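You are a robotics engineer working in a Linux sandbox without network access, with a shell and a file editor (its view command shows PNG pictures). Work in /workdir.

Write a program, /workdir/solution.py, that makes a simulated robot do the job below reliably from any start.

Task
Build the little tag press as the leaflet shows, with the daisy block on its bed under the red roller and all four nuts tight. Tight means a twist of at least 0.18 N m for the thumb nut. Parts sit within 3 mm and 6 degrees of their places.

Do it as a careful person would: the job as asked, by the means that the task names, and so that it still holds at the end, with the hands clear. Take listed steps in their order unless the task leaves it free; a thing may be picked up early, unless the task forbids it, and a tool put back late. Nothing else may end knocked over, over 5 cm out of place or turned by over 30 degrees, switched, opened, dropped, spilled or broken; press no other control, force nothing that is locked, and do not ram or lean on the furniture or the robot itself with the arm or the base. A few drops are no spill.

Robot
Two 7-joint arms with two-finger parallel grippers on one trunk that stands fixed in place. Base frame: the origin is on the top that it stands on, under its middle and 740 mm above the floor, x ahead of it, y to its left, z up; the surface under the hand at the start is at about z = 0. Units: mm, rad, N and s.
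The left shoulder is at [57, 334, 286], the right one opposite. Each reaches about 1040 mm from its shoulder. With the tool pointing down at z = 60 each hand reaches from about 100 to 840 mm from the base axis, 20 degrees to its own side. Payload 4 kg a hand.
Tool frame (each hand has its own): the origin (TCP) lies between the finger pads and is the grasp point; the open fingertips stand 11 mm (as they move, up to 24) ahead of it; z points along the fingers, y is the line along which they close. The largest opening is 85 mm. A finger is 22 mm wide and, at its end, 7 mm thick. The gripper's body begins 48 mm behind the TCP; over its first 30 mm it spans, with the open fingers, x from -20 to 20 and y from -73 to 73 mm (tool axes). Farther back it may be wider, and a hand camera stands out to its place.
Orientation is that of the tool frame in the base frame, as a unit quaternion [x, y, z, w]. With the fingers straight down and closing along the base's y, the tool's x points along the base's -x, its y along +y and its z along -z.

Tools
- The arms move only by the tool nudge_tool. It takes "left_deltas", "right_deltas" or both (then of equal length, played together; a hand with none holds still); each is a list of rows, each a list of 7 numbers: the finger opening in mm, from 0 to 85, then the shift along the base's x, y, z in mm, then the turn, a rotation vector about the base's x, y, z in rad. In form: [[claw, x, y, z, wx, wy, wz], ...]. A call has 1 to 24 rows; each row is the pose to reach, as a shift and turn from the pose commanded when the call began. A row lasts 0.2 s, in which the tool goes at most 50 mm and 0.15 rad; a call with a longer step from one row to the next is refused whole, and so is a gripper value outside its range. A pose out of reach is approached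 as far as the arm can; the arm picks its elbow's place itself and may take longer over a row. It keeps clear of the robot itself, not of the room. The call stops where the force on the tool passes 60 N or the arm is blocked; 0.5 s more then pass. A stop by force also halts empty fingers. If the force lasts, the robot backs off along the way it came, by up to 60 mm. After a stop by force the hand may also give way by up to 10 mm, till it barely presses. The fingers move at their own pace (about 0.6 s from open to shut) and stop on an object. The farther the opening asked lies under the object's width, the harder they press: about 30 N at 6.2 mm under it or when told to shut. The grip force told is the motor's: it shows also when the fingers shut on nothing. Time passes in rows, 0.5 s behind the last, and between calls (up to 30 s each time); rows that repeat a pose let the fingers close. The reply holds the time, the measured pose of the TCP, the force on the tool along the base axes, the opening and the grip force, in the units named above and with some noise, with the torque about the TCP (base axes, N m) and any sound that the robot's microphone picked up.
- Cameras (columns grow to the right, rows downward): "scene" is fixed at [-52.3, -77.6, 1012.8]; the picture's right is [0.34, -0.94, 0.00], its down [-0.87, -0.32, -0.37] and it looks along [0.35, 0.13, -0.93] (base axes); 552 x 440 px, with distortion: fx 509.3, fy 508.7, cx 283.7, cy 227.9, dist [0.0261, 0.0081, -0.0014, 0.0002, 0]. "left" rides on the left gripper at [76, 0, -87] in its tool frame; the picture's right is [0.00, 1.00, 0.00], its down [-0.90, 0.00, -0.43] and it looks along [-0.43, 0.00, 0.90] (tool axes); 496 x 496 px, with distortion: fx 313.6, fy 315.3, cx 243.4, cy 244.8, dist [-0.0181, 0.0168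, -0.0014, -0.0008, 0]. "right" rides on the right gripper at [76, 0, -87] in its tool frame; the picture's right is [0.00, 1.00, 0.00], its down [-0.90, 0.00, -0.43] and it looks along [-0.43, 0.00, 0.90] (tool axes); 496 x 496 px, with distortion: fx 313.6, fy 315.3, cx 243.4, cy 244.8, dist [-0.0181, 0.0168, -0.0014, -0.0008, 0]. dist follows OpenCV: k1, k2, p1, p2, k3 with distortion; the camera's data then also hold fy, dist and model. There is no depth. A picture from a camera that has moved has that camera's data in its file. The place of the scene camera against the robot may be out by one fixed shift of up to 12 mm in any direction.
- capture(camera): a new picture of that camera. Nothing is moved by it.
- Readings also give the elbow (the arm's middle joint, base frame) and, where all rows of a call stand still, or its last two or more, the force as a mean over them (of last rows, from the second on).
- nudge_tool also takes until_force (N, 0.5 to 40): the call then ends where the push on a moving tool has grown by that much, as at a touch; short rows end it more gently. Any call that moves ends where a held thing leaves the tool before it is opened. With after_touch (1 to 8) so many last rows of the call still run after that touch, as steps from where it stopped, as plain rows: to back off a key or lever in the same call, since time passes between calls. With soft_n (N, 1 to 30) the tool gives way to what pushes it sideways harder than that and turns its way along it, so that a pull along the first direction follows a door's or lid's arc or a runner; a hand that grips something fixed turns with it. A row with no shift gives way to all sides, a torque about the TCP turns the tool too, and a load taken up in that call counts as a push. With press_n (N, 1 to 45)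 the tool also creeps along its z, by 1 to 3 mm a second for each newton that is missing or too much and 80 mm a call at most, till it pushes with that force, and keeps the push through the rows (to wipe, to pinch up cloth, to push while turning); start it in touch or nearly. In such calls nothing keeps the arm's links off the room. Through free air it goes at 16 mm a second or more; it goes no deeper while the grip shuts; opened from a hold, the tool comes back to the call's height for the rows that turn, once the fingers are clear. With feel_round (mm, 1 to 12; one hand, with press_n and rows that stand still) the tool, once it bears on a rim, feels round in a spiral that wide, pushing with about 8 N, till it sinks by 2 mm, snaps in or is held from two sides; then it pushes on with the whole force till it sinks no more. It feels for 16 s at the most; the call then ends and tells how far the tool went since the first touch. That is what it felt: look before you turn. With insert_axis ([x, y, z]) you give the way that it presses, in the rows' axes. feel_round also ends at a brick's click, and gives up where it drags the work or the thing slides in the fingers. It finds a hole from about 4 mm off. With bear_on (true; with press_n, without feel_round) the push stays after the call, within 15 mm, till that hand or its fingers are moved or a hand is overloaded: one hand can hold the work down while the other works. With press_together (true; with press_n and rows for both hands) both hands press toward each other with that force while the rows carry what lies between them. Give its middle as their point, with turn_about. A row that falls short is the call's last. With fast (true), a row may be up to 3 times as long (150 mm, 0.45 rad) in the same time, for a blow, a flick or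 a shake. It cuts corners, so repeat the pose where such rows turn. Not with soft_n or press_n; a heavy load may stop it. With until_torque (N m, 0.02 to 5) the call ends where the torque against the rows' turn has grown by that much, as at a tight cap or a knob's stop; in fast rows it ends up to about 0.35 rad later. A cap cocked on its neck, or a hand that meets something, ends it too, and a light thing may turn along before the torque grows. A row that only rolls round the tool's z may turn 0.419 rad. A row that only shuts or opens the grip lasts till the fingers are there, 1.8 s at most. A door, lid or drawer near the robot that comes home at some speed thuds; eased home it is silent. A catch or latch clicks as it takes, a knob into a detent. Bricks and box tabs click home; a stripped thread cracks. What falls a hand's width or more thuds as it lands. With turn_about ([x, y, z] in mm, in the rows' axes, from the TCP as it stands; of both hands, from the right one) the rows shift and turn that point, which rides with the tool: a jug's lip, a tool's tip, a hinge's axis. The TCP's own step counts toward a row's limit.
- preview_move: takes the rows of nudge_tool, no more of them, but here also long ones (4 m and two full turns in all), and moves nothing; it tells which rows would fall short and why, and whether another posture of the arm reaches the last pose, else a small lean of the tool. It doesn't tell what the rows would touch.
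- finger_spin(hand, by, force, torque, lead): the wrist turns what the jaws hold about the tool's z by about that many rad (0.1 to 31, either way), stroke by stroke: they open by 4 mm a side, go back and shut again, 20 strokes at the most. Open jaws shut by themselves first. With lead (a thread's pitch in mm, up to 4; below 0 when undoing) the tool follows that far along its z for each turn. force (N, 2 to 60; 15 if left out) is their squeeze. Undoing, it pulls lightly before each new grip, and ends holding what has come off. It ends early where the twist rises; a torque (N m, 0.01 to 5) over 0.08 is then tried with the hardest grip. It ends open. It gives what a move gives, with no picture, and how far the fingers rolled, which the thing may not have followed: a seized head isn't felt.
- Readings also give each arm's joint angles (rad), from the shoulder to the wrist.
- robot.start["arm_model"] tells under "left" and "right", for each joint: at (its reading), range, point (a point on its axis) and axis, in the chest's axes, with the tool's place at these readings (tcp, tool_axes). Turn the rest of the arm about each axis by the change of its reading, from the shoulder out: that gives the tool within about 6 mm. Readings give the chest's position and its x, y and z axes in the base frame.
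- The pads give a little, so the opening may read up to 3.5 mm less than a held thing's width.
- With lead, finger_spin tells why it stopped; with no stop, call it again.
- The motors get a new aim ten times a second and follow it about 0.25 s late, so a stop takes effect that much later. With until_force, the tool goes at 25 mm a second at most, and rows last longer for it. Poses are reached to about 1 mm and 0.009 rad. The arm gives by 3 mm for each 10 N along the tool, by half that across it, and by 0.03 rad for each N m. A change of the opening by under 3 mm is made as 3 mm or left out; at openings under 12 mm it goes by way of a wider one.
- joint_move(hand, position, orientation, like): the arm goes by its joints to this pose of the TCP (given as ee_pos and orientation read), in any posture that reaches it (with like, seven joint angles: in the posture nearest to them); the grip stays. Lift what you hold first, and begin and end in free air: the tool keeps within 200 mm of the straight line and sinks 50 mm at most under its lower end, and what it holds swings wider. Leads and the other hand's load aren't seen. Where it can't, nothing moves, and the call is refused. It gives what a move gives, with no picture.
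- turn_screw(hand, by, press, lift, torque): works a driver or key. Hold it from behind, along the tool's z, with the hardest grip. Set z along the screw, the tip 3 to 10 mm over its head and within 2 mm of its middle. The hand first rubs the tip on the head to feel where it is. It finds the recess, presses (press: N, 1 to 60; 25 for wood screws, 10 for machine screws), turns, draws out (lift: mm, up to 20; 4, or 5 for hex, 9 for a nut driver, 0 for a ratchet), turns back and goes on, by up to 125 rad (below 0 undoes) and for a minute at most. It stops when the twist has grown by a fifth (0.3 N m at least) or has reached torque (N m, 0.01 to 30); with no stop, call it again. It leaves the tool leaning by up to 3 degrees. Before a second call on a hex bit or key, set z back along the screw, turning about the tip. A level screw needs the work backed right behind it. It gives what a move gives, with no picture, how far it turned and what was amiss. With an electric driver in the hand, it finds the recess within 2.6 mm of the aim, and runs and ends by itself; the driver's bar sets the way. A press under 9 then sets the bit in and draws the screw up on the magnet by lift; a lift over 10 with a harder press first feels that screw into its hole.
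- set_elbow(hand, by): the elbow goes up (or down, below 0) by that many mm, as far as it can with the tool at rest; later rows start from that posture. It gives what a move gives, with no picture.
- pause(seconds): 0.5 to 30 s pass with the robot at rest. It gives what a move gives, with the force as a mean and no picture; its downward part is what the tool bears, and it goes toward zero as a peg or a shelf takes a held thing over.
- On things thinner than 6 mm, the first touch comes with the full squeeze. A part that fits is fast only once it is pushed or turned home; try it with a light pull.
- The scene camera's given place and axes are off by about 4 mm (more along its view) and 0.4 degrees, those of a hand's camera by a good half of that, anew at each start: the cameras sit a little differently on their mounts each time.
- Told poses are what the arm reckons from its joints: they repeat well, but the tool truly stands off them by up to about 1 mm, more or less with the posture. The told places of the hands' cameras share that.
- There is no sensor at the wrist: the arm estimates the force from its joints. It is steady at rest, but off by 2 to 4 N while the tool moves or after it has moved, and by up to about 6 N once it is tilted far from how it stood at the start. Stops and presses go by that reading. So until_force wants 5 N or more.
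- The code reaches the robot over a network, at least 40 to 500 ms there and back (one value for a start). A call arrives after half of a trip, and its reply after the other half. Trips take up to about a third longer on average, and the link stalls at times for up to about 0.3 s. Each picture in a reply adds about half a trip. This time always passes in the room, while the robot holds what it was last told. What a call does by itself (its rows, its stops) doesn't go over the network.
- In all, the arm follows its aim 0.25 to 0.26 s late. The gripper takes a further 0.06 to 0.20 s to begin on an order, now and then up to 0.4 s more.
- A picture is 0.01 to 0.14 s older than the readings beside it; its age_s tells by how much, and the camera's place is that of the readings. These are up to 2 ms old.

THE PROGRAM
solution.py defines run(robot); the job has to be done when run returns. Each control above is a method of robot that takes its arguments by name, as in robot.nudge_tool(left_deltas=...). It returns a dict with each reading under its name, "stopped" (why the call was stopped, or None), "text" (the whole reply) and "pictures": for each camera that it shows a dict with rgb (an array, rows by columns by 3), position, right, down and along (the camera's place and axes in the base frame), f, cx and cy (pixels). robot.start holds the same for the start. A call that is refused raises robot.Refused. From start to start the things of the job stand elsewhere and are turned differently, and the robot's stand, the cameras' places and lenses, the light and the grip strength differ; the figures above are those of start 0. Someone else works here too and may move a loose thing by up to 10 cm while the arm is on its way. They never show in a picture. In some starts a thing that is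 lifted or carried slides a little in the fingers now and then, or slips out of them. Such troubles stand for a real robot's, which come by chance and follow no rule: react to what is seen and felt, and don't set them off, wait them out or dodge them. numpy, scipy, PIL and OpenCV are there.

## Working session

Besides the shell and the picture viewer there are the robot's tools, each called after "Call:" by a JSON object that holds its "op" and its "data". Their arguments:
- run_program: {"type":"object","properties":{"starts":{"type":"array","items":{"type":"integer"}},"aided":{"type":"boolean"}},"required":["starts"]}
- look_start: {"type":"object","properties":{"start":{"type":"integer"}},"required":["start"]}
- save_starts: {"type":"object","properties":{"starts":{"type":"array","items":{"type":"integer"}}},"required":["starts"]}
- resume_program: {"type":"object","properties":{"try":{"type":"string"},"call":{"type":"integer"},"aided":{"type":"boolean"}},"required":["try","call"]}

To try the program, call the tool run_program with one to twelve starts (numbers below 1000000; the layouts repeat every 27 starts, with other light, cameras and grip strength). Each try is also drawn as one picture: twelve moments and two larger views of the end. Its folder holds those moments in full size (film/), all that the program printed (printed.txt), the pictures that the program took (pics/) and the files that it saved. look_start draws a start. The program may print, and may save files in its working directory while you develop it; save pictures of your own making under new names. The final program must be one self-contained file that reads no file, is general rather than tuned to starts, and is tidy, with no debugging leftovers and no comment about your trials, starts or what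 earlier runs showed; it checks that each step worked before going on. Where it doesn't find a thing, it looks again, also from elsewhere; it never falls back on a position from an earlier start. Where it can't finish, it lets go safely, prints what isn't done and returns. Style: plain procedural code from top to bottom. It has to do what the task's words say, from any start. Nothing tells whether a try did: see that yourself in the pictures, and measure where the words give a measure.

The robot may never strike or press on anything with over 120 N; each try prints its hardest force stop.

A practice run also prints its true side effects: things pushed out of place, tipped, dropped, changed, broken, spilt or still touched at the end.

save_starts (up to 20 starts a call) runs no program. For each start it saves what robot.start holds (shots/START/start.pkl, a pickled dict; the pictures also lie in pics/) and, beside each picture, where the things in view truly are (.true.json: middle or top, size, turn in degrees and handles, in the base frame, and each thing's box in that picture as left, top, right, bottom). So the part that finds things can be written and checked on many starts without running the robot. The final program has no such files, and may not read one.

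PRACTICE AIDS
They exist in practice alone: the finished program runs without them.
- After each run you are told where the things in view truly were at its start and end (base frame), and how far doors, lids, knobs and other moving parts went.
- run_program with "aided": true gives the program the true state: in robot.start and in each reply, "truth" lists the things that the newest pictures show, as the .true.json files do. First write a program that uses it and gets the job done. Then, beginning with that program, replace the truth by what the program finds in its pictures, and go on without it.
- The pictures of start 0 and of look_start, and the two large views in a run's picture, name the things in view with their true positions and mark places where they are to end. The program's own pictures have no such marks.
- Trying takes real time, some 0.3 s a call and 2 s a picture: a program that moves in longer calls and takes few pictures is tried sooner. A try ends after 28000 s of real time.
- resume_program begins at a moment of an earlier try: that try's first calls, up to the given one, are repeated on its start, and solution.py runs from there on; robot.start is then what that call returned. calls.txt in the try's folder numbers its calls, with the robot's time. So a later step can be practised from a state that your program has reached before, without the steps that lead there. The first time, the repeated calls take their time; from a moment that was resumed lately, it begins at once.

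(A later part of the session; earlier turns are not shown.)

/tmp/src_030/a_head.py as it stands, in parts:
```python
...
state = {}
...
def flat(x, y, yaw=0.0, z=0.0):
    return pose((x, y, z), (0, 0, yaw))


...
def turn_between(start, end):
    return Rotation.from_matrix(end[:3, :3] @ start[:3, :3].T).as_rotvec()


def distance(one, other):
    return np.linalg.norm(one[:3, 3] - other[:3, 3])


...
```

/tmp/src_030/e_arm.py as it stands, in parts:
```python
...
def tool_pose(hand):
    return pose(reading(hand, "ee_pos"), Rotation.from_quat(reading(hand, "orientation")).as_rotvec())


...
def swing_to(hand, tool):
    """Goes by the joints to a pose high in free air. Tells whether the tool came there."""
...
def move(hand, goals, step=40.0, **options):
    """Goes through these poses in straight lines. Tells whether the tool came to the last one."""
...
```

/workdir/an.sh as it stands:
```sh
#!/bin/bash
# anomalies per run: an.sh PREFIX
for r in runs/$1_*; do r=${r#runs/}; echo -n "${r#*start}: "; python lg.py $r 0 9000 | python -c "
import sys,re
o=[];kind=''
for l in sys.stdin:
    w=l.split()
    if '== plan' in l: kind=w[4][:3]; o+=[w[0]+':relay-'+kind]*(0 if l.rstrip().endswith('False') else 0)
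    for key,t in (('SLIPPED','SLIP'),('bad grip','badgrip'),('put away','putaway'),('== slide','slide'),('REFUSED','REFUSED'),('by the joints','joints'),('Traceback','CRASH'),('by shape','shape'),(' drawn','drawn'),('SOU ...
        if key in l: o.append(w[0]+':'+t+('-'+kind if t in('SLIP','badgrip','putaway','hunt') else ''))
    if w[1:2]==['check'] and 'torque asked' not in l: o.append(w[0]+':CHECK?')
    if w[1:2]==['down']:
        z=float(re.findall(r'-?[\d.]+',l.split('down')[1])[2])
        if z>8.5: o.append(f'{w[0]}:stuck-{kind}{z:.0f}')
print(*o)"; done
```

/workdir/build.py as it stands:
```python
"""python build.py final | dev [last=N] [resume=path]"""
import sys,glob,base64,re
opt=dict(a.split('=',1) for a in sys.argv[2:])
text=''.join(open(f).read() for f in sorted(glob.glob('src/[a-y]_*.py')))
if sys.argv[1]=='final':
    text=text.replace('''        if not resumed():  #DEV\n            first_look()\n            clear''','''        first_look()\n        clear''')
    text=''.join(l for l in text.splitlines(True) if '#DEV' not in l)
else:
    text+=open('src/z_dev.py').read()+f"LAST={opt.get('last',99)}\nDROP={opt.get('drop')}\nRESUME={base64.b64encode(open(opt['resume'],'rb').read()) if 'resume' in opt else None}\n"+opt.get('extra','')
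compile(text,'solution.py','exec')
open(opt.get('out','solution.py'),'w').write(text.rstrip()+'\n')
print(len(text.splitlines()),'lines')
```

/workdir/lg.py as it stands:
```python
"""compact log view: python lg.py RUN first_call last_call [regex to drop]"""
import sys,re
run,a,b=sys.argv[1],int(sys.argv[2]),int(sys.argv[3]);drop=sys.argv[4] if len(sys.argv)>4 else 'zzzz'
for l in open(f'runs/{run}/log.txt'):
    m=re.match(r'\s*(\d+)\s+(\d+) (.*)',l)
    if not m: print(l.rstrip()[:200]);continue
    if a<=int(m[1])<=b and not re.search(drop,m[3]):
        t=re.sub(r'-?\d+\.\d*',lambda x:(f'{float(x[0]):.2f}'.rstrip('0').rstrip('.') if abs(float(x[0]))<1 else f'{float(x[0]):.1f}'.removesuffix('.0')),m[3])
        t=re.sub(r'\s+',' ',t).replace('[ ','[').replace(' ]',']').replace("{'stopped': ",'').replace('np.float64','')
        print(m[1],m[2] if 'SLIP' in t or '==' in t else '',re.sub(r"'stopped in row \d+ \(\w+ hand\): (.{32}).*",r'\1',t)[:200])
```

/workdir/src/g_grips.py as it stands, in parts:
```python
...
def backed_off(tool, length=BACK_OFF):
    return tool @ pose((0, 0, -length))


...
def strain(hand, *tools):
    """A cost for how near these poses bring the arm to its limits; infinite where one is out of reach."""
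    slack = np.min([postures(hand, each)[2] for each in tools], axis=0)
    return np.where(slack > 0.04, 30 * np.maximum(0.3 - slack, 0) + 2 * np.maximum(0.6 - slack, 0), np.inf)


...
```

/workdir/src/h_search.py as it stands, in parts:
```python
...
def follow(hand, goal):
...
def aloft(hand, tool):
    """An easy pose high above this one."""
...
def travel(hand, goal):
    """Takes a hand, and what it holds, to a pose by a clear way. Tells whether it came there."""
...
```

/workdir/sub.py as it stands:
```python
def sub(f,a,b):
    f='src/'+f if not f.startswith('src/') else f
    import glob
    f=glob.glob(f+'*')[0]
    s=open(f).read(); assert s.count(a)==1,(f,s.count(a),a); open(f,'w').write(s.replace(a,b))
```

```bash
cd /workdir && export OMP_NUM_THREADS=1 OPENBLAS_NUM_THREADS=1; cat > /tmp/e.py <<'E'
from sub import sub
sub('h_','''    return any(swing_to(hand, aloft(hand, below)) for below in (goal, tool_pose(hand))) and follow(hand, goal)
''','''    stops = [aloft(hand, below) @ flat(0, 0, turn) for turn in (0, 1, -1, 2, -2) for below in (goal, tool_pose(hand))]
    return any(np.isfinite(strain(hand, stop)[0]) and swing_to(hand, stop) for stop in stops) and follow(hand, goal)
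''')
sub('i_','''    state["claw"][hand], part["failed"] = 0, []
    if travel(hand, backed_off(tool)):
        move(hand, [backed_off(tool, 12)], step=5, until_force=10)
        move(hand, [backed_off(tool, -4)], step=2, until_force=6)
        if distance(tool_pose(hand), tool) < 8:
''','''    state["claw"][hand], part["failed"] = 0, [*part["failed"][-2:], (hand, tool)]
    if travel(hand, backed_off(tool)):
        if move(hand, [backed_off(tool, 12)], step=5, until_force=10):
            move(hand, [backed_off(tool, -4)], step=2, until_force=6)
        if distance(tool_pose(hand), tool) < 8:
            part["failed"] = []
''')
sub('g_','''                choices += [(cost - min(gap, 15) + 40 * tool[2, 2], hand, tool, shift)] * int(gap > 2)
''','''                cost += sum(20 * max(0, 1 - np.linalg.norm(turn_between(tool, old))) for _, old in part["failed"])
                choices += [(cost - min(gap, 15) + 40 * tool[2, 2], hand, tool, shift)] * int(gap > 2)
''')
E
python /tmp/e.py; for s in 133 134 116; do echo "-- $s"; python lg.py 030_start$s 0 9000 | grep -B1 -A4 -E 'drawn|bad grip' | grep -E 'bed|drawn|bad|at grip|identify|confirm' | cut -c1-150; done; python lg.py 030_start133 485 545 'TRUTH|load|elbow|gauge|way |press \[' | cut -c1-150
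```

```text
-- 133
179  drawn [0.41 0.89 -0.6 0.11 0.04 -0.1] 56 [0.1 -4.3 4.4]
184  bed [-0.88 0.75 51.7 0 -0.08 -0.11] 0.9
268  drawn [1 0.02 -0.2 -0.04 0.11 -0.12] 56 [0.2 -1.5 2.4]
273  bed [-0.14 0.83 51.6 -0.03 -0.09 -0.28] 0.83
633  drawn [-2.6 -0.17 -0.5 -0.11 -0.04 -0.14] 56 [0.3 0.9 2.8]
638  bed [-3.1 0.5 51.5 -0.01 -0.07 -0.44] 0.81
642  drawn [3 0.3 -0.7 -0.11 -0.04 -0.18] 56 [-1.4 0.7 0.7]
647  bed [0.05 -0.08 51.6 -0.01 -0.04 0.03] 0.83
-- 134
183  drawn [-1.4 0.37 -0.3 0 0.11 0.24] 55.9 [-1 1.8 0.4]
188  bed [0.95 -0.18 51.9 -0 -0.07 -0.21] 0.98
381  at grip [-0.03 -0.28 0.95 -0.2 -0.25 -0.02] [-2.4 2.4 0.7]
382  bad grip 0
675  drawn [-6.2 -0.3 -0.4 0.23 -0.12 -0.07] 55.9 [-0.2 0.4 1.4]
680  bed [-4.9 -0.35 51.7 0 -0.1 -0.28] 0.88
684  drawn [4.6 -0.11 -0.6 -0.12 -0.11 0.08] 55.9 [-2.1 -2.7 0.8]
689  bed [-0.27 0.27 51.7 -0.01 -0.06 -0.02] 0.83
-- 116
695  at grip [-0.42 1.1 -0.15 0.22 0.35 0.11] [-0.4 -0.1 0.1]
696  bad grip 0
982  drawn [-5.5 0.94 -0.1 -0.1 0.23 0.26] 56 [1.7 -0.4 5.1]
987  bed [-5.7 -0.05 51.5 -0.02 -0.09 -0.1] 0.89
991  drawn [4.5 1.2 -0.6 -0.12 -0.11 -0.04] 56 [-4.4 -2.7 3.3]
996  bed [-1.1 -0.32 51.7 -0.01 -0.08 -0.34] 0.92
492  hover [0.05 0.5 26.6 0.09 -0.2 0.11]
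494  hover [0.02 -0.28 20 -0.04 0.28 -0.05]
496  move ends the force on the tool changed by
497  down [0.18 0.94 9.3 -0.08 -0.17 0.04] [-0.6 0 1.9]
500  hover [-0.4 -0.18 27 0.31 -0.19 0.01]
502  hover [0.09 -0.23 20 0 0 -0.01]
505  move ends the force on the tool changed by
505  down [0.21 0.95 5.6 0.07 0.1 -0.01] [-0.7 -1.5 2.1]
510  in seat nut [0.14 0.25 6.6 -2.2 1.2 0] 0.89
510  ######## step 14 nut cpu 110
510 886 == plan nut right 2.7 [750.9 -360 -0 -0 0 0] [0 0 27.2 127.3 -127.3 0] False
515  confirm nut [4.4 -0.76 -0 -0 0 2.3] 0.98 0.79
516  at grip [0.22 -0.05 -0.23 0.08 0.08 -0.19] [0.9 0.1 1.4]
517  gripped 25.2 31.3
526  hover [-0.06 0.05 27.4 0.06 -0.18 0.03]
528  hover [-0.1 -0.07 19.5 -0.32 0.14 0.03]
530  move ends the force on the tool changed by
531  down [-0.01 0.79 9.6 -0.01 0.47 0.5] [-0.1 -2.1 1.2]
534  hover [-0.12 0.33 26.5 0.28 0.08 0]
536  hover [-0.08 -0.11 20.4 -0.41 -0.09 -0.14]
538  move ends the force on the tool changed by
538  down [-0.04 1.2 6.2 0.35 0.02 -0] [-0.3 0.3 0.8]
543  in seat nut [0.08 0.23 6.5 -2.1 0.68 -0] 0.91
543  ######## step 15 nut cpu 112
543 929 == plan nut left 37.7 [268.8 -360.6 -0 0 -0 -0] [-1.6 2.7 27.9 151.1 -87.2 13.2] [350 -240 0 0 0 90]
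```

```bash
cd /workdir && rm -rf /tmp/src_031 && cp -r src /tmp/src_031 && python build.py final out=/tmp/final.py && awk 'length>120' /tmp/final.py; python build.py dev drop=0.25 'extra=tighten=lambda p:None'
```

```text
2282 lines
2417 lines
```

Call:
{"op": "run_program", "data": {"starts": [121,122,116,137,138,140,141,142,144,145,146,150]}}

```text
start 121: the program ran to its end; ended at 1367 s after 656 calls; force stops 0; side effects: none; picture: runs/031_start121/film.png
truly, at the start (base frame, mm): tag press base middle [295.0, 55.0, 69.0], turned -90.0 degrees; side frame middle [60.0, 162.0, 50.0], turned 132.0 degrees; bearing block middle [163.0, 50.0, 25.0], turned 68.0 degrees; pressure block middle [552.0, 325.0, 9.0], turned 155.0 degrees; bridge bar middle [416.0, 145.0, 5.0], turned -136.0 degrees; side frame middle [466.0, -377.0, 50.0], turned -150.0 degrees; bearing block middle [415.0, 218.0, 25.0], turned 2.0 degrees; pressure block middle [263.0, 221.0, 9.0], turned -42.0 degrees; bridge bar middle [288.0, -329.0, 5.0], turned -175.0 degrees; steel roller middle [346.0, 366.0, 21.0], turned -106.0 degrees; rubber roller middle [364.0, 432.0, 22.0], turned -106.0 degrees; press bed middle [330.0, -99.0, 7.0], turned -172.0 degrees; daisy relief block middle [416.0, -245.0, 9.0], turned -153.0 degrees; thumb nut middle [326.0, -261.0, 8.0], turned 107.0 degrees; thumb nut middle [93.0, -66.0, 8.0], turned 114.0 degrees; thumb nut middle [276.0, -197.0, 8.0], turned 9.0 degrees
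truly, at the end (base frame, mm): tag press base middle [295.0, 55.0, 69.0], turned -90.0 degrees; side frame middle [346.0, 55.0, 67.0], turned 90.0 degrees; bearing block middle [246.0, 55.0, 72.0], turned 90.0 degrees; pressure block middle [346.0, 55.0, 107.0], turned -90.0 degrees; bridge bar middle [346.0, 56.0, 122.0], turned -90.0 degrees; side frame middle [246.0, 55.0, 67.0], turned -90.0 degrees; bearing block middle [347.0, 55.0, 72.0], turned -90.0 degrees; pressure block middle [246.0, 55.0, 107.0], turned 90.0 degrees; bridge bar middle [245.0, 55.0, 122.0], turned -90.0 degrees; steel roller middle [297.0, 55.0, 37.0], turned 90.0 degrees; rubber roller middle [297.0, 55.0, 96.0], turned 90.0 degrees; press bed middle [295.0, 56.0, 59.0], turned 90.0 degrees; daisy relief block middle [296.0, 56.0, 71.0], turned 89.0 degrees; thumb nut middle [245.0, 82.0, 140.0], turned 168.0 degrees; thumb nut middle [345.0, 28.0, 140.0], turned -163.0 degrees; thumb nut middle [245.0, 28.0, 140.0], turned -108.0 degrees
The press is built.

start 122: the program ran to its end; ended at 1316 s after 733 calls; force stops 0; side effects: none; picture: runs/031_start122/film.png
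truly, at the start (base frame, mm): tag press base middle [188.0, -46.0, 69.0], turned -161.0 degrees; side frame middle [417.0, 469.0, 50.0], turned -19.0 degrees; bearing block middle [354.0, -101.0, 25.0], turned 134.0 degrees; pressure block middle [418.0, 187.0, 9.0], turned -177.0 degrees; bridge bar middle [323.0, 176.0, 5.0], turned 53.0 degrees; side frame middle [294.0, -222.0, 50.0], turned 5.0 degrees; bearing block middle [335.0, -40.0, 25.0], turned 100.0 degrees; pressure block middle [412.0, -382.0, 9.0], turned -145.0 degrees; bridge bar middle [185.0, -222.0, 5.0], turned -20.0 degrees; steel roller middle [323.0, 295.0, 21.0], turned -89.0 degrees; rubber roller middle [321.0, 363.0, 22.0], turned -89.0 degrees; press bed middle [319.0, -501.0, 7.0], turned 10.0 degrees; daisy relief block middle [405.0, -231.0, 9.0], turned 151.0 degrees; thumb nut middle [383.0, -32.0, 8.0], turned 160.0 degrees; thumb nut middle [309.0, -332.0, 8.0], turned 77.0 degrees; thumb nut middle [568.0, -329.0, 8.0], turned 64.0 degrees
truly, at the end (base frame, mm): tag press base middle [188.0, -46.0, 69.0], turned -161.0 degrees; side frame middle [204.0, -93.0, 67.0], turned -161.0 degrees; bearing block middle [204.0, -93.0, 72.0], turned 19.0 degrees; pressure block middle [204.0, -93.0, 107.0], turned -161.0 degrees; bridge bar middle [172.0, 1.0, 122.0], turned 19.0 degrees; side frame middle [172.0, 1.0, 67.0], turned 19.0 degrees; bearing block middle [172.0, 1.0, 72.0], turned -161.0 degrees; pressure block middle [171.0, 1.0, 107.0], turned -161.0 degrees; bridge bar middle [204.0, -94.0, 122.0], turned -161.0 degrees; steel roller middle [187.0, -45.0, 37.0], turned 19.0 degrees; rubber roller middle [187.0, -45.0, 96.0], turned 19.0 degrees; press bed middle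 [188.0, -46.0, 59.0], turned -161.0 degrees; daisy relief block middle [188.0, -46.0, 71.0], turned 19.0 degrees; thumb nut middle [179.0, -102.0, 140.0], turned -179.0 degrees; thumb nut middle [146.0, -7.0, 140.0], turned -104.0 degrees; thumb nut middle [198.0, 10.0, 140.0], turned -159.0 degrees
The press is built.

start 116: the program ran to its end; ended at 1814 s after 954 calls; force stops 0; side effects: none; picture: runs/031_start116/film.png
truly, at the start (base frame, mm): tag press base middle [295.0, 84.0, 69.0], turned -4.0 degrees; side frame middle [399.0, 304.0, 50.0], turned -140.0 degrees; bearing block middle [124.0, 222.0, 25.0], turned -172.0 degrees; pressure block middle [348.0, 226.0, 9.0], turned -110.0 degrees; bridge bar middle [173.0, 329.0, 5.0], turned -168.0 degrees; side frame middle [393.0, -44.0, 50.0], turned -31.0 degrees; bearing block middle [213.0, -151.0, 25.0], turned 70.0 degrees; pressure block middle [331.0, -252.0, 9.0], turned 4.0 degrees; bridge bar middle [212.0, -80.0, 5.0], turned 24.0 degrees; steel roller middle [289.0, 419.0, 21.0], turned -68.0 degrees; rubber roller middle [263.0, 482.0, 22.0], turned -68.0 degrees; press bed middle [423.0, -261.0, 7.0], turned -75.0 degrees; thumb nut middle [302.0, -140.0, 8.0], turned -160.0 degrees; thumb nut middle [297.0, -38.0, 8.0], turned 120.0 degrees; thumb nut middle [570.0, -143.0, 8.0], turned 89.0 degrees; leaflet middle [569.0, 106.0, 133.0], turned -88.0 degrees
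truly, at the end (base frame, mm): tag press base middle [295.0, 85.0, 69.0], turned -4.0 degrees; side frame middle [291.0, 35.0, 67.0], turned 176.0 degrees; bearing block middle [290.0, 35.0, 72.0], turned -5.0 degrees; pressure block middle [298.0, 135.0, 107.0], turned -4.0 degrees; bridge bar middle [298.0, 135.0, 122.0], turned 176.0 degrees; side frame middle [298.0, 135.0, 67.0], turned -5.0 degrees; bearing block middle [298.0, 135.0, 72.0], turned 176.0 degrees; pressure block middle [290.0, 35.0, 107.0], turned -5.0 degrees; bridge bar middle [290.0, 35.0, 122.0], turned -4.0 degrees; rubber roller middle [294.0, 84.0, 96.0], turned 175.0 degrees; press bed middle [293.0, 85.0, 59.0], turned -5.0 degrees; daisy relief block middle [293.0, 86.0, 71.0], turned -5.0 degrees; thumb nut middle [326.0, 132.0, 140.0], turned -164.0 degrees; thumb nut middle [318.0, 33.0, 140.0], turned 114.0 degrees; thumb nut middle [272.0, 137.0, 140.0], turned 174.0 degrees; thumb nut middle [264.0, 37.0, 140.0], turned 163.0 degrees
The press is built.

start 137: the simulator could not run this start; take another

start 138: the program ran to its end; ended at 1446 s after 608 calls; force stops 0; side effects: none; picture: runs/031_start138/film.png
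truly, at the start (base frame, mm): tag press base middle [302.0, 19.0, 69.0], turned -86.0 degrees; side frame middle [439.0, 342.0, 50.0], turned 173.0 degrees; bearing block middle [361.0, 195.0, 25.0], turned -18.0 degrees; pressure block middle [258.0, 240.0, 9.0], turned -166.0 degrees; bridge bar middle [166.0, 100.0, 5.0], turned 142.0 degrees; side frame middle [615.0, -259.0, 50.0], turned -172.0 degrees; bearing block middle [264.0, -172.0, 25.0], turned 58.0 degrees; pressure block middle [187.0, -216.0, 9.0], turned -147.0 degrees; bridge bar middle [427.0, 50.0, 5.0], turned -109.0 degrees; steel roller middle [207.0, 342.0, 21.0], turned -125.0 degrees; rubber roller middle [247.0, 397.0, 22.0], turned -125.0 degrees; press bed middle [370.0, -374.0, 7.0], turned -83.0 degrees; daisy relief block middle [170.0, -425.0, 9.0], turned 71.0 degrees; thumb nut middle [130.0, -36.0, 8.0], turned -145.0 degrees; thumb nut middle [551.0, -328.0, 8.0], turned -152.0 degrees; thumb nut middle [352.0, -206.0, 8.0], turned -130.0 degrees
truly, at the end (base frame, mm): tag press base middle [302.0, 19.0, 69.0], turned -86.0 degrees; side frame middle [352.0, 22.0, 67.0], turned -85.0 degrees; pressure block middle [252.0, 15.0, 107.0], turned -86.0 degrees; bridge bar middle [298.0, 56.0, 91.0], turned 111.0 degrees; side frame middle [252.0, 15.0, 67.0], turned 95.0 degrees; bearing block middle [352.0, 23.0, 72.0], turned 95.0 degrees; pressure block middle [353.0, 23.0, 107.0], turned 95.0 degrees; bridge bar middle [353.0, 23.0, 122.0], turned 95.0 degrees; rubber roller middle [302.0, 19.0, 96.0], turned 95.0 degrees; press bed middle [303.0, 19.0, 59.0], turned 95.0 degrees; daisy relief block middle [302.0, 19.0, 71.0], turned -85.0 degrees; thumb nut middle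 [130.0, -36.0, 8.0], turned -145.0 degrees; thumb nut middle [551.0, -328.0, 8.0], turned -152.0 degrees; thumb nut middle [352.0, -206.0, 8.0], turned -130.0 degrees; thumb nut middle [121.0, -126.0, 8.0], turned -87.0 degrees; tea tin middle [277.0, -730.0, 32.0], turned -90.0 degrees
Stopped: no hand can take a bridge bar. Not done: bridge bar, thumb nut, thumb nut, thumb nut, thumb nut

start 140: the program ran to its end; ended at 2090 s after 983 calls; force stops 0; side effects: none; picture: runs/031_start140/film.png
truly, at the start (base frame, mm): tag press base middle [264.0, 83.0, 69.0], turned 88.0 degrees; side frame middle [111.0, 142.0, 50.0], turned 157.0 degrees; bearing block middle [443.0, 237.0, 25.0], turned 113.0 degrees; pressure block middle [212.0, 230.0, 9.0], turned -170.0 degrees; bridge bar middle [453.0, 30.0, 5.0], turned -103.0 degrees; side frame middle [225.0, -383.0, 50.0], turned 135.0 degrees; bearing block middle [138.0, 50.0, 25.0], turned -91.0 degrees; pressure block middle [370.0, 249.0, 9.0], turned -103.0 degrees; bridge bar middle [112.0, -164.0, 5.0], turned -28.0 degrees; steel roller middle [363.0, 360.0, 21.0], turned -67.0 degrees; rubber roller middle [336.0, 422.0, 22.0], turned -67.0 degrees; press bed middle [380.0, -298.0, 7.0], turned -171.0 degrees; daisy relief block middle [367.0, -68.0, 9.0], turned -169.0 degrees; thumb nut middle [466.0, -185.0, 8.0], turned -172.0 degrees; thumb nut middle [249.0, -176.0, 8.0], turned -29.0 degrees; thumb nut middle [120.0, -65.0, 8.0], turned 63.0 degrees
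truly, at the end (base frame, mm): tag press base middle [264.0, 83.0, 69.0], turned 88.0 degrees; side frame middle [314.0, 81.0, 67.0], turned 88.0 degrees; side frame middle [213.0, 85.0, 67.0], turned -92.0 degrees; press bed middle [264.0, 82.0, 59.0], turned -92.0 degrees; thumb nut middle [213.0, 58.0, 140.0], turned 163.0 degrees; tea tin middle [277.0, -630.0, 32.0], turned -90.0 degrees; candle tin middle [277.0, -715.0, 21.0], turned -90.0 degrees
The press is built.

start 141: the program ran to its end; ended at 1674 s after 871 calls; force stops 0; side effects: none; picture: runs/031_start141/film.png
truly, at the start (base frame, mm): tag press base middle [234.0, -223.0, 69.0], turned -24.0 degrees; side frame middle [-4.0, 118.0, 50.0], turned -10.0 degrees; bearing block middle [374.0, -63.0, 25.0], turned -26.0 degrees; pressure block middle [120.0, 189.0, 9.0], turned -28.0 degrees; bridge bar middle [123.0, -85.0, 5.0], turned 98.0 degrees; side frame middle [544.0, -453.0, 50.0], turned 60.0 degrees; bearing block middle [648.0, -229.0, 25.0], turned -76.0 degrees; pressure block middle [354.0, -9.0, 9.0], turned 2.0 degrees; bridge bar middle [450.0, -335.0, 5.0], turned 134.0 degrees; steel roller middle [189.0, 7.0, 21.0], turned -44.0 degrees; rubber roller middle [140.0, 54.0, 22.0], turned -44.0 degrees; press bed middle [557.0, -212.0, 7.0], turned 55.0 degrees; daisy relief block middle [361.0, -135.0, 9.0], turned -153.0 degrees; thumb nut middle [688.0, -196.0, 8.0], turned -178.0 degrees; thumb nut middle [710.0, -427.0, 8.0], turned -111.0 degrees; thumb nut middle [435.0, -388.0, 8.0], turned -20.0 degrees
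truly, at the end (base frame, mm): tag press base middle [234.0, -223.0, 69.0], turned -24.0 degrees; side frame middle [255.0, -177.0, 67.0], turned 156.0 degrees; bearing block middle [254.0, -178.0, 72.0], turned -24.0 degrees; pressure block middle [214.0, -270.0, 107.0], turned 156.0 degrees; bridge bar middle [214.0, -269.0, 122.0], turned 156.0 degrees; side frame middle [214.0, -269.0, 67.0], turned 156.0 degrees; bearing block middle [214.0, -269.0, 72.0], turned -24.0 degrees; pressure block middle [255.0, -178.0, 107.0], turned 156.0 degrees; bridge bar middle [254.0, -178.0, 122.0], turned -24.0 degrees; steel roller middle [235.0, -224.0, 37.0], turned 156.0 degrees; rubber roller middle [234.0, -225.0, 96.0], turned 156.0 degrees; press bed middle [234.0, -223.0, 59.0], turned 156.0 degrees; daisy relief block middle [234.0, -223.0, 71.0], turned 156.0 degrees; thumb nut middle [238.0, -280.0, 140.0], turned -102.0 degrees; thumb nut middle [279.0, -189.0, 140.0], turned 167.0 degrees; thumb nut middle [230.0, -167.0, 140.0], turned 165.0 degrees
The press is built.

start 142: the program ran to its end; ended at 1076 s after 594 calls; force stops 0; side effects: none; picture: runs/031_start142/film.png
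truly, at the start (base frame, mm): tag press base middle [309.0, 67.0, 69.0], turned 1.0 degrees; side frame middle [504.0, 351.0, 50.0], turned -150.0 degrees; bearing block middle [188.0, 279.0, 25.0], turned -47.0 degrees; pressure block middle [321.0, 181.0, 9.0], turned -92.0 degrees; bridge bar middle [388.0, 171.0, 5.0], turned -6.0 degrees; side frame middle [196.0, -329.0, 50.0], turned -38.0 degrees; bearing block middle [501.0, -216.0, 25.0], turned -162.0 degrees; pressure block middle [514.0, -368.0, 9.0], turned -180.0 degrees; bridge bar middle [120.0, -105.0, 5.0], turned -2.0 degrees; steel roller middle [309.0, 390.0, 21.0], turned -71.0 degrees; rubber roller middle [286.0, 454.0, 22.0], turned -71.0 degrees; press bed middle [404.0, -335.0, 7.0], turned -90.0 degrees; daisy relief block middle [200.0, -454.0, 9.0], turned -65.0 degrees; thumb nut middle [163.0, -169.0, 8.0], turned -98.0 degrees; thumb nut middle [214.0, -42.0, 8.0], turned -11.0 degrees; thumb nut middle [196.0, -94.0, 8.0], turned 171.0 degrees
truly, at the end (base frame, mm): tag press base middle [309.0, 67.0, 69.0], turned 1.0 degrees; side frame middle [309.0, 17.0, 67.0], turned 1.0 degrees; bearing block middle [309.0, 117.0, 72.0], turned -179.0 degrees; pressure block middle [308.0, 117.0, 107.0], turned -179.0 degrees; bridge bar middle [309.0, 117.0, 122.0], turned -179.0 degrees; side frame middle [309.0, 117.0, 67.0], turned -179.0 degrees; bearing block middle [310.0, 17.0, 72.0], turned -179.0 degrees; pressure block middle [310.0, 17.0, 107.0], turned -179.0 degrees; bridge bar middle [309.0, 17.0, 122.0], turned 1.0 degrees; steel roller middle [309.0, 67.0, 37.0], turned -180.0 degrees; rubber roller middle [309.0, 66.0, 96.0], turned -179.0 degrees; press bed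 middle [309.0, 67.0, 59.0], turned -179.0 degrees; daisy relief block middle [309.0, 67.0, 71.0], turned -179.0 degrees; thumb nut middle [281.0, 117.0, 140.0], turned 13.0 degrees; thumb nut middle [283.0, 17.0, 140.0], turned 79.0 degrees; thumb nut middle [335.0, 117.0, 140.0], turned -42.0 degrees
The press is built.

start 144: the program ran to its end; ended at 1715 s after 932 calls; force stops 0; side effects: none; picture: runs/031_start144/film.png
truly, at the start (base frame, mm): tag press base middle [308.0, -100.0, 69.0], turned 136.0 degrees; side frame middle [241.0, 232.0, 50.0], turned -78.0 degrees; bearing block middle [170.0, 13.0, 25.0], turned -65.0 degrees; pressure block middle [196.0, -148.0, 9.0], turned -140.0 degrees; bridge bar middle [29.0, -149.0, 5.0], turned 171.0 degrees; side frame middle [381.0, -279.0, 50.0], turned -145.0 degrees; bearing block middle [218.0, -218.0, 25.0], turned 88.0 degrees; pressure block middle [259.0, -357.0, 9.0], turned -66.0 degrees; bridge bar middle [348.0, -492.0, 5.0], turned 43.0 degrees; steel roller middle [152.0, 115.0, 21.0], turned -33.0 degrees; rubber roller middle [94.0, 151.0, 22.0], turned -33.0 degrees; press bed middle [531.0, -353.0, 7.0], turned -37.0 degrees; daisy relief block middle [739.0, -84.0, 9.0], turned 87.0 degrees; thumb nut middle [368.0, -403.0, 8.0], turned -143.0 degrees; thumb nut middle [708.0, -336.0, 8.0], turned -83.0 degrees; thumb nut middle [670.0, -423.0, 8.0], turned 174.0 degrees
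truly, at the end (base frame, mm): tag press base middle [308.0, -100.0, 69.0], turned 136.0 degrees; side frame middle [343.0, -64.0, 67.0], turned 135.0 degrees; bearing block middle [343.0, -64.0, 72.0], turned -45.0 degrees; pressure block middle [273.0, -136.0, 107.0], turned -44.0 degrees; bridge bar middle [343.0, -64.0, 122.0], turned 136.0 degrees; side frame middle [273.0, -136.0, 67.0], turned 136.0 degrees; bearing block middle [273.0, -136.0, 72.0], turned -44.0 degrees; pressure block middle [343.0, -64.0, 107.0], turned 136.0 degrees; bridge bar middle [274.0, -136.0, 122.0], turned 136.0 degrees; steel roller middle [309.0, -100.0, 37.0], turned -44.0 degrees; rubber roller middle [309.0, -99.0, 96.0], turned -44.0 degrees; press bed middle [309.0, -101.0, 59.0], turned -44.0 degrees; daisy relief block middle [309.0, -100.0, 71.0], turned 136.0 degrees; thumb nut middle [362.0, -83.0, 140.0], turned -64.0 degrees; thumb nut middle [323.0, -46.0, 140.0], turned 32.0 degrees; thumb nut middle [254.0, -117.0, 140.0], turned 97.0 degrees
The press is built.

start 145: the program ran to its end; ended at 1903 s after 631 calls; force stops 0; side effects: none; picture: runs/031_start145/film.png
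truly, at the start (base frame, mm): tag press base middle [313.0, 88.0, 69.0], turned -95.0 degrees; side frame middle [444.0, 501.0, 50.0], turned -127.0 degrees; bearing block middle [279.0, 345.0, 25.0], turned 171.0 degrees; pressure block middle [433.0, -33.0, 9.0], turned -177.0 degrees; bridge bar middle [338.0, 249.0, 5.0], turned 41.0 degrees; side frame middle [314.0, -130.0, 50.0], turned 67.0 degrees; bearing block middle [126.0, 139.0, 25.0], turned -161.0 degrees; pressure block middle [74.0, -255.0, 9.0], turned 162.0 degrees; bridge bar middle [210.0, -145.0, 5.0], turned 89.0 degrees; steel roller middle [296.0, 429.0, 21.0], turned -68.0 degrees; rubber roller middle [270.0, 492.0, 22.0], turned -68.0 degrees; press bed middle [235.0, -343.0, 7.0], turned -3.0 degrees; daisy relief block middle [317.0, -427.0, 9.0], turned -45.0 degrees; thumb nut middle [407.0, -240.0, 8.0], turned -169.0 degrees; thumb nut middle [424.0, -108.0, 8.0], turned 140.0 degrees; thumb nut middle [108.0, -69.0, 8.0], turned 67.0 degrees
truly, at the end (base frame, mm): tag press base middle [313.0, 88.0, 69.0], turned -95.0 degrees; side frame middle [263.0, 92.0, 67.0], turned -93.0 degrees; bearing block middle [279.0, 345.0, 25.0], turned 171.0 degrees; pressure block middle [433.0, -33.0, 9.0], turned -177.0 degrees; bridge bar middle [338.0, 249.0, 5.0], turned 41.0 degrees; side frame middle [364.0, 83.0, 67.0], turned 85.0 degrees; bearing block middle [126.0, 139.0, 25.0], turned -161.0 degrees; pressure block middle [74.0, -255.0, 9.0], turned 162.0 degrees; bridge bar middle [210.0, -145.0, 5.0], turned 89.0 degrees; steel roller middle [312.0, 108.0, 32.0], turned -138.0 degrees; rubber roller middle [274.0, 491.0, 22.0], turned -71.0 degrees; press bed middle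 [235.0, -343.0, 7.0], turned -3.0 degrees; daisy relief block middle [317.0, -427.0, 9.0], turned -45.0 degrees; thumb nut middle [407.0, -240.0, 8.0], turned -169.0 degrees; thumb nut middle [424.0, -108.0, 8.0], turned 140.0 degrees; thumb nut middle [108.0, -69.0, 8.0], turned 67.0 degrees
Stopped: a steel roller won't go into its place. Not done: steel roller, press bed, daisy block, bearing block, bearing block, rubber roller, pressure block, pressure block, bridge bar, bridge bar, thumb nut, thumb nut, thumb nut, thumb nut

start 146: the program ran to its end; ended at 1833 s after 1001 calls; force stops 0; side effects: none; picture: runs/031_start146/film.png
truly, at the start (base frame, mm): tag press base middle [282.0, -12.0, 69.0], turned -91.0 degrees; side frame middle [366.0, 230.0, 50.0], turned -1.0 degrees; bearing block middle [421.0, -56.0, 25.0], turned -165.0 degrees; pressure block middle [369.0, 124.0, 9.0], turned 7.0 degrees; bridge bar middle [249.0, 215.0, 5.0], turned 11.0 degrees; side frame middle [214.0, -333.0, 50.0], turned 120.0 degrees; bearing block middle [479.0, -305.0, 25.0], turned -158.0 degrees; pressure block middle [134.0, -200.0, 9.0], turned 143.0 degrees; bridge bar middle [151.0, -110.0, 5.0], turned -57.0 degrees; steel roller middle [374.0, 314.0, 21.0], turned -80.0 degrees; rubber roller middle [361.0, 381.0, 22.0], turned -80.0 degrees; press bed middle [396.0, -250.0, 7.0], turned -91.0 degrees; daisy relief block middle [451.0, -424.0, 9.0], turned -116.0 degrees; thumb nut middle [420.0, 55.0, 8.0], turned -99.0 degrees; thumb nut middle [600.0, -219.0, 8.0], turned 69.0 degrees; thumb nut middle [328.0, -270.0, 8.0], turned 150.0 degrees
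truly, at the end (base frame, mm): tag press base middle [282.0, -12.0, 69.0], turned -91.0 degrees; side frame middle [333.0, -14.0, 67.0], turned 89.0 degrees; bearing block middle [232.0, -11.0, 72.0], turned 88.0 degrees; pressure block middle [232.0, -11.0, 107.0], turned -91.0 degrees; bridge bar middle [333.0, -14.0, 122.0], turned 89.0 degrees; side frame middle [232.0, -11.0, 67.0], turned 89.0 degrees; pressure block middle [333.0, -14.0, 107.0], turned -91.0 degrees; bridge bar middle [232.0, -12.0, 122.0], turned 89.0 degrees; rubber roller middle [284.0, -13.0, 96.0], turned -92.0 degrees; press bed middle [283.0, -13.0, 59.0], turned -91.0 degrees; daisy relief block middle [283.0, -13.0, 71.0], turned 88.0 degrees; thumb nut middle [331.0, -40.0, 140.0], turned -27.0 degrees; thumb nut middle [231.0, -38.0, 140.0], turned -104.0 degrees; thumb nut middle [233.0, 16.0, 140.0], turned -178.0 degrees; thumb nut middle [333.0, 14.0, 140.0], turned 131.0 degrees; tea tin middle [277.0, -730.0, 32.0], turned -90.0 degrees
The press is built.

start 150: the program ran to its end; ended at 1658 s after 807 calls; force stops 0; side effects: none; picture: runs/031_start150/film.png
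truly, at the start (base frame, mm): tag press base middle [492.0, 186.0, 69.0], turned -178.0 degrees; side frame middle [909.0, 203.0, 50.0], turned 137.0 degrees; bearing block middle [726.0, 310.0, 25.0], turned -120.0 degrees; pressure block middle [591.0, 49.0, 9.0], turned 15.0 degrees; bridge bar middle [464.0, 316.0, 5.0], turned -11.0 degrees; side frame middle [143.0, 394.0, 50.0], turned -84.0 degrees; bearing block middle [235.0, 342.0, 25.0], turned -30.0 degrees; pressure block middle [463.0, 46.0, 9.0], turned 172.0 degrees; bridge bar middle [408.0, 365.0, 5.0], turned 11.0 degrees; steel roller middle [696.0, 185.0, 21.0], turned 152.0 degrees; rubber roller middle [756.0, 153.0, 22.0], turned 152.0 degrees; press bed middle [201.0, 171.0, 7.0], turned -77.0 degrees; daisy relief block middle [27.0, 160.0, 9.0], turned -103.0 degrees; thumb nut middle [134.0, 313.0, 8.0], turned 81.0 degrees; thumb nut middle [73.0, 42.0, 8.0], turned 66.0 degrees; thumb nut middle [290.0, 107.0, 8.0], turned -52.0 degrees
truly, at the end (base frame, mm): tag press base middle [492.0, 186.0, 69.0], turned -178.0 degrees; side frame middle [489.0, 235.0, 67.0], turned 3.0 degrees; bearing block middle [493.0, 135.0, 72.0], turned -177.0 degrees; pressure block middle [493.0, 135.0, 107.0], turned 3.0 degrees; bridge bar middle [490.0, 235.0, 122.0], turned -177.0 degrees; side frame middle [493.0, 135.0, 67.0], turned -177.0 degrees; bearing block middle [490.0, 235.0, 72.0], turned -178.0 degrees; pressure block middle [489.0, 236.0, 107.0], turned 2.0 degrees; bridge bar middle [494.0, 135.0, 122.0], turned 2.0 degrees; steel roller middle [492.0, 185.0, 37.0], turned -178.0 degrees; rubber roller middle [492.0, 185.0, 96.0], turned -178.0 degrees; press bed middle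 [492.0, 186.0, 59.0], turned -178.0 degrees; daisy relief block middle [492.0, 186.0, 71.0], turned 2.0 degrees; thumb nut middle [467.0, 135.0, 140.0], turned -31.0 degrees; thumb nut middle [521.0, 137.0, 140.0], turned -136.0 degrees; thumb nut middle [517.0, 237.0, 140.0], turned -48.0 degrees
The press is built.
```

```bash
cd /workdir; ./an.sh 031 | cut -c1-700; python lg.py 031_start140 960 1000 | tail -12 | cut -c1-200; ls runs/031_start140/film | head -20
```

```text
116: 35:test 36:SLIP-fra 48:hunt-fra 80:joints 121:test 122:SLIP-fra 132:hunt-fra 244:hunt-bed 310:test 311:sound 311:SLIP-dai 318:hunt-dai 345:joints 415:test 416:sound 416:SLIP-bea 423:hunt-bea 453:joints 456:SLIP-bea 468:hunt-bea 493:putaway-bea 508:putaway-bea 695:SLIP-pre 702:hunt-pre 929:drawn 938:drawn 947:drawn
121: 142:test 143:SLIP-dai 150:hunt-dai 279:test 280:SLIP-pre 287:hunt-pre 423:test 424:SLIP-bar 431:hunt-bar 484:test 485:SLIP-nut 493:hunt-nut 648:drawn
122: 38:SLIP-fra 46:hunt-fra 183:test 184:SLIP-bed 191:hunt-bed 250:drawn 259:drawn 348:test 349:SLIP-rub 356:hunt-rub 427:test 428:SLIP-pre 435:hunt-pre 459:putaway-pre 570:test 571:SLIP-bar 578:hunt-bar 673:SLIP-nut 682:hunt-nut
138: 154:drawn 284:test 285:SLIP-rub 292:hunt-rub 343:test 344:SLIP-pre 351:hunt-pre 444:test 445:SLIP-bar 452:hunt-bar 490:hunt-bar 514:hunt-bar 574:hunt-bar 591:hunt-bar
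140: 77:test 78:SLIP-fra 85:hunt-fra 177:test 178:SLIP-ste 185:hunt-ste 269:drawn 371:test 372:SLIP-rub 379:hunt-rub 465:hunt-pre 531:test 532:SLIP-bar 539:hunt-bar 577:slide 587:hunt-bar 600:badgrip-bar 611:hunt-bar 636:hunt-bar 720:test 721:SLIP-nut 728:hunt-nut 747:hunt-nut 819:hunt-nut 891:hunt-nut 975:drawn
141: 90:test 91:sound 91:SLIP-fra 102:hunt-fra 289:test 290:sound 290:SLIP-bea 297:hunt-bea 309:slide 320:hunt-bea 347:short 349:short 351:short 352:joints 372:joints 406:drawn 524:test 525:SLIP-bar 532:hunt-bar 671:short 671:test 672:SLIP-nut 674:short 687:hunt-nut 764:short 766:short 768:short 769:joints 788:joints 852:drawn 861:drawn
142: 356:test 357:SLIP-bar 364:hunt-bar 412:test 413:SLIP-nut 420:hunt-nut 579:drawn 588:drawn
144: 44:test 45:SLIP-fra 52:hunt-fra 67:putaway-fra 68:SLIP-fra 75:hunt-fra 120:test 121:SLIP-ste 128:hunt-ste 295:test 296:sound 296:SLIP-bea 303:hunt-bea 403:test 404:SLIP-rub 411:hunt-rub 501:hunt-pre 613:test 614:SLIP-nut 624:hunt-nut 668:badgrip-nut 678:hunt-nut 699:SLIP-nut 706:hunt-nut 804:SLIP-nut 812:hunt-nut 914:drawn 923:drawn
145: 36:test 37:sound 37:SLIP-fra 44:hunt-fra 139:test 140:SLIP-ste 147:hunt-ste 164:hunt-ste 177:hunt-ste 191:slide 204:hunt-ste 215:slide 228:hunt-ste 238:slide 255:hunt-ste 268:slide 283:hunt-ste 295:slide 309:hunt-ste 320:slide 334:hunt-ste 350:slide 363:hunt-ste 378:slide 395:hunt-ste 405:slide 418:hunt-ste 430:slide 445:hunt-ste 455:slide 468:hunt-ste 480:slide 493:hunt-ste 503:slide 516:hunt-ste 526:slide 539:hunt-ste 549:slide 562:hunt-ste 573:slide 589:hunt-ste 599:slide 615:hunt-ste
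146: 67:stuck-fra122 116:test 117:SLIP-bed 124:hunt-bed 132:slide 146:hunt-bed 238:test 239:SLIP-dai 246:hunt-dai 296:SLIP-bea 303:hunt-bea 324:SLIP-bea 331:hunt-bea 397:slide 417:hunt-bea 462:test 463:SLIP-bea 473:hunt-bea 511:SLIP-bea 518:hunt-bea 642:test 643:SLIP-pre 650:hunt-pre 713:test 714:SLIP-bar 721:hunt-bar 767:test 768:sound 768:SLIP-bar 775:hunt-bar 854:test 855:SLIP-nut 863:hunt-nut 914:SLIP-nut 921:hunt-nut 984:drawn 993:drawn
150: 169:SLIP-dai 181:hunt-dai 388:SLIP-pre 399:hunt-pre 572:test 573:SLIP-nut 581:hunt-nut 599:SLIP-nut 611:hunt-nut 792:drawn 801:drawn
968  in seat nut [-0.02 0.1 4.2 -1.4 -0.29 -0] 0.96
968  way right 5 229.7
970  press [0.06 -0.2 -0.21 -0 0 -0.03] 0.65
970  bed [0.47 0.61 51.3 -0.04 0.02 -0.13] 0.87
970  TEST BED -2.5
970  way right 11 184
975  drawn [-2.3 0.12 -0.2 0.08 0.08 -0.18] 56.1 [-1.6 1.7 2.5]
978  way right 6 184
980  press [-0.03 0.83 -0.02 0 0 -0.08] 0.6
980  bed [-1.2 0.16 51.5 -0.01 -0.05 0.25] 0.86
980  way right 46 430
983  end
00_0s.png
01_57s.png
02_150s.png
03_216s.png
04_347s.png
05_483s.png
06_737s.png
07_1011s.png
08_1253s.png
09_1465s.png
10_1807s.png
11_2090s.png
```

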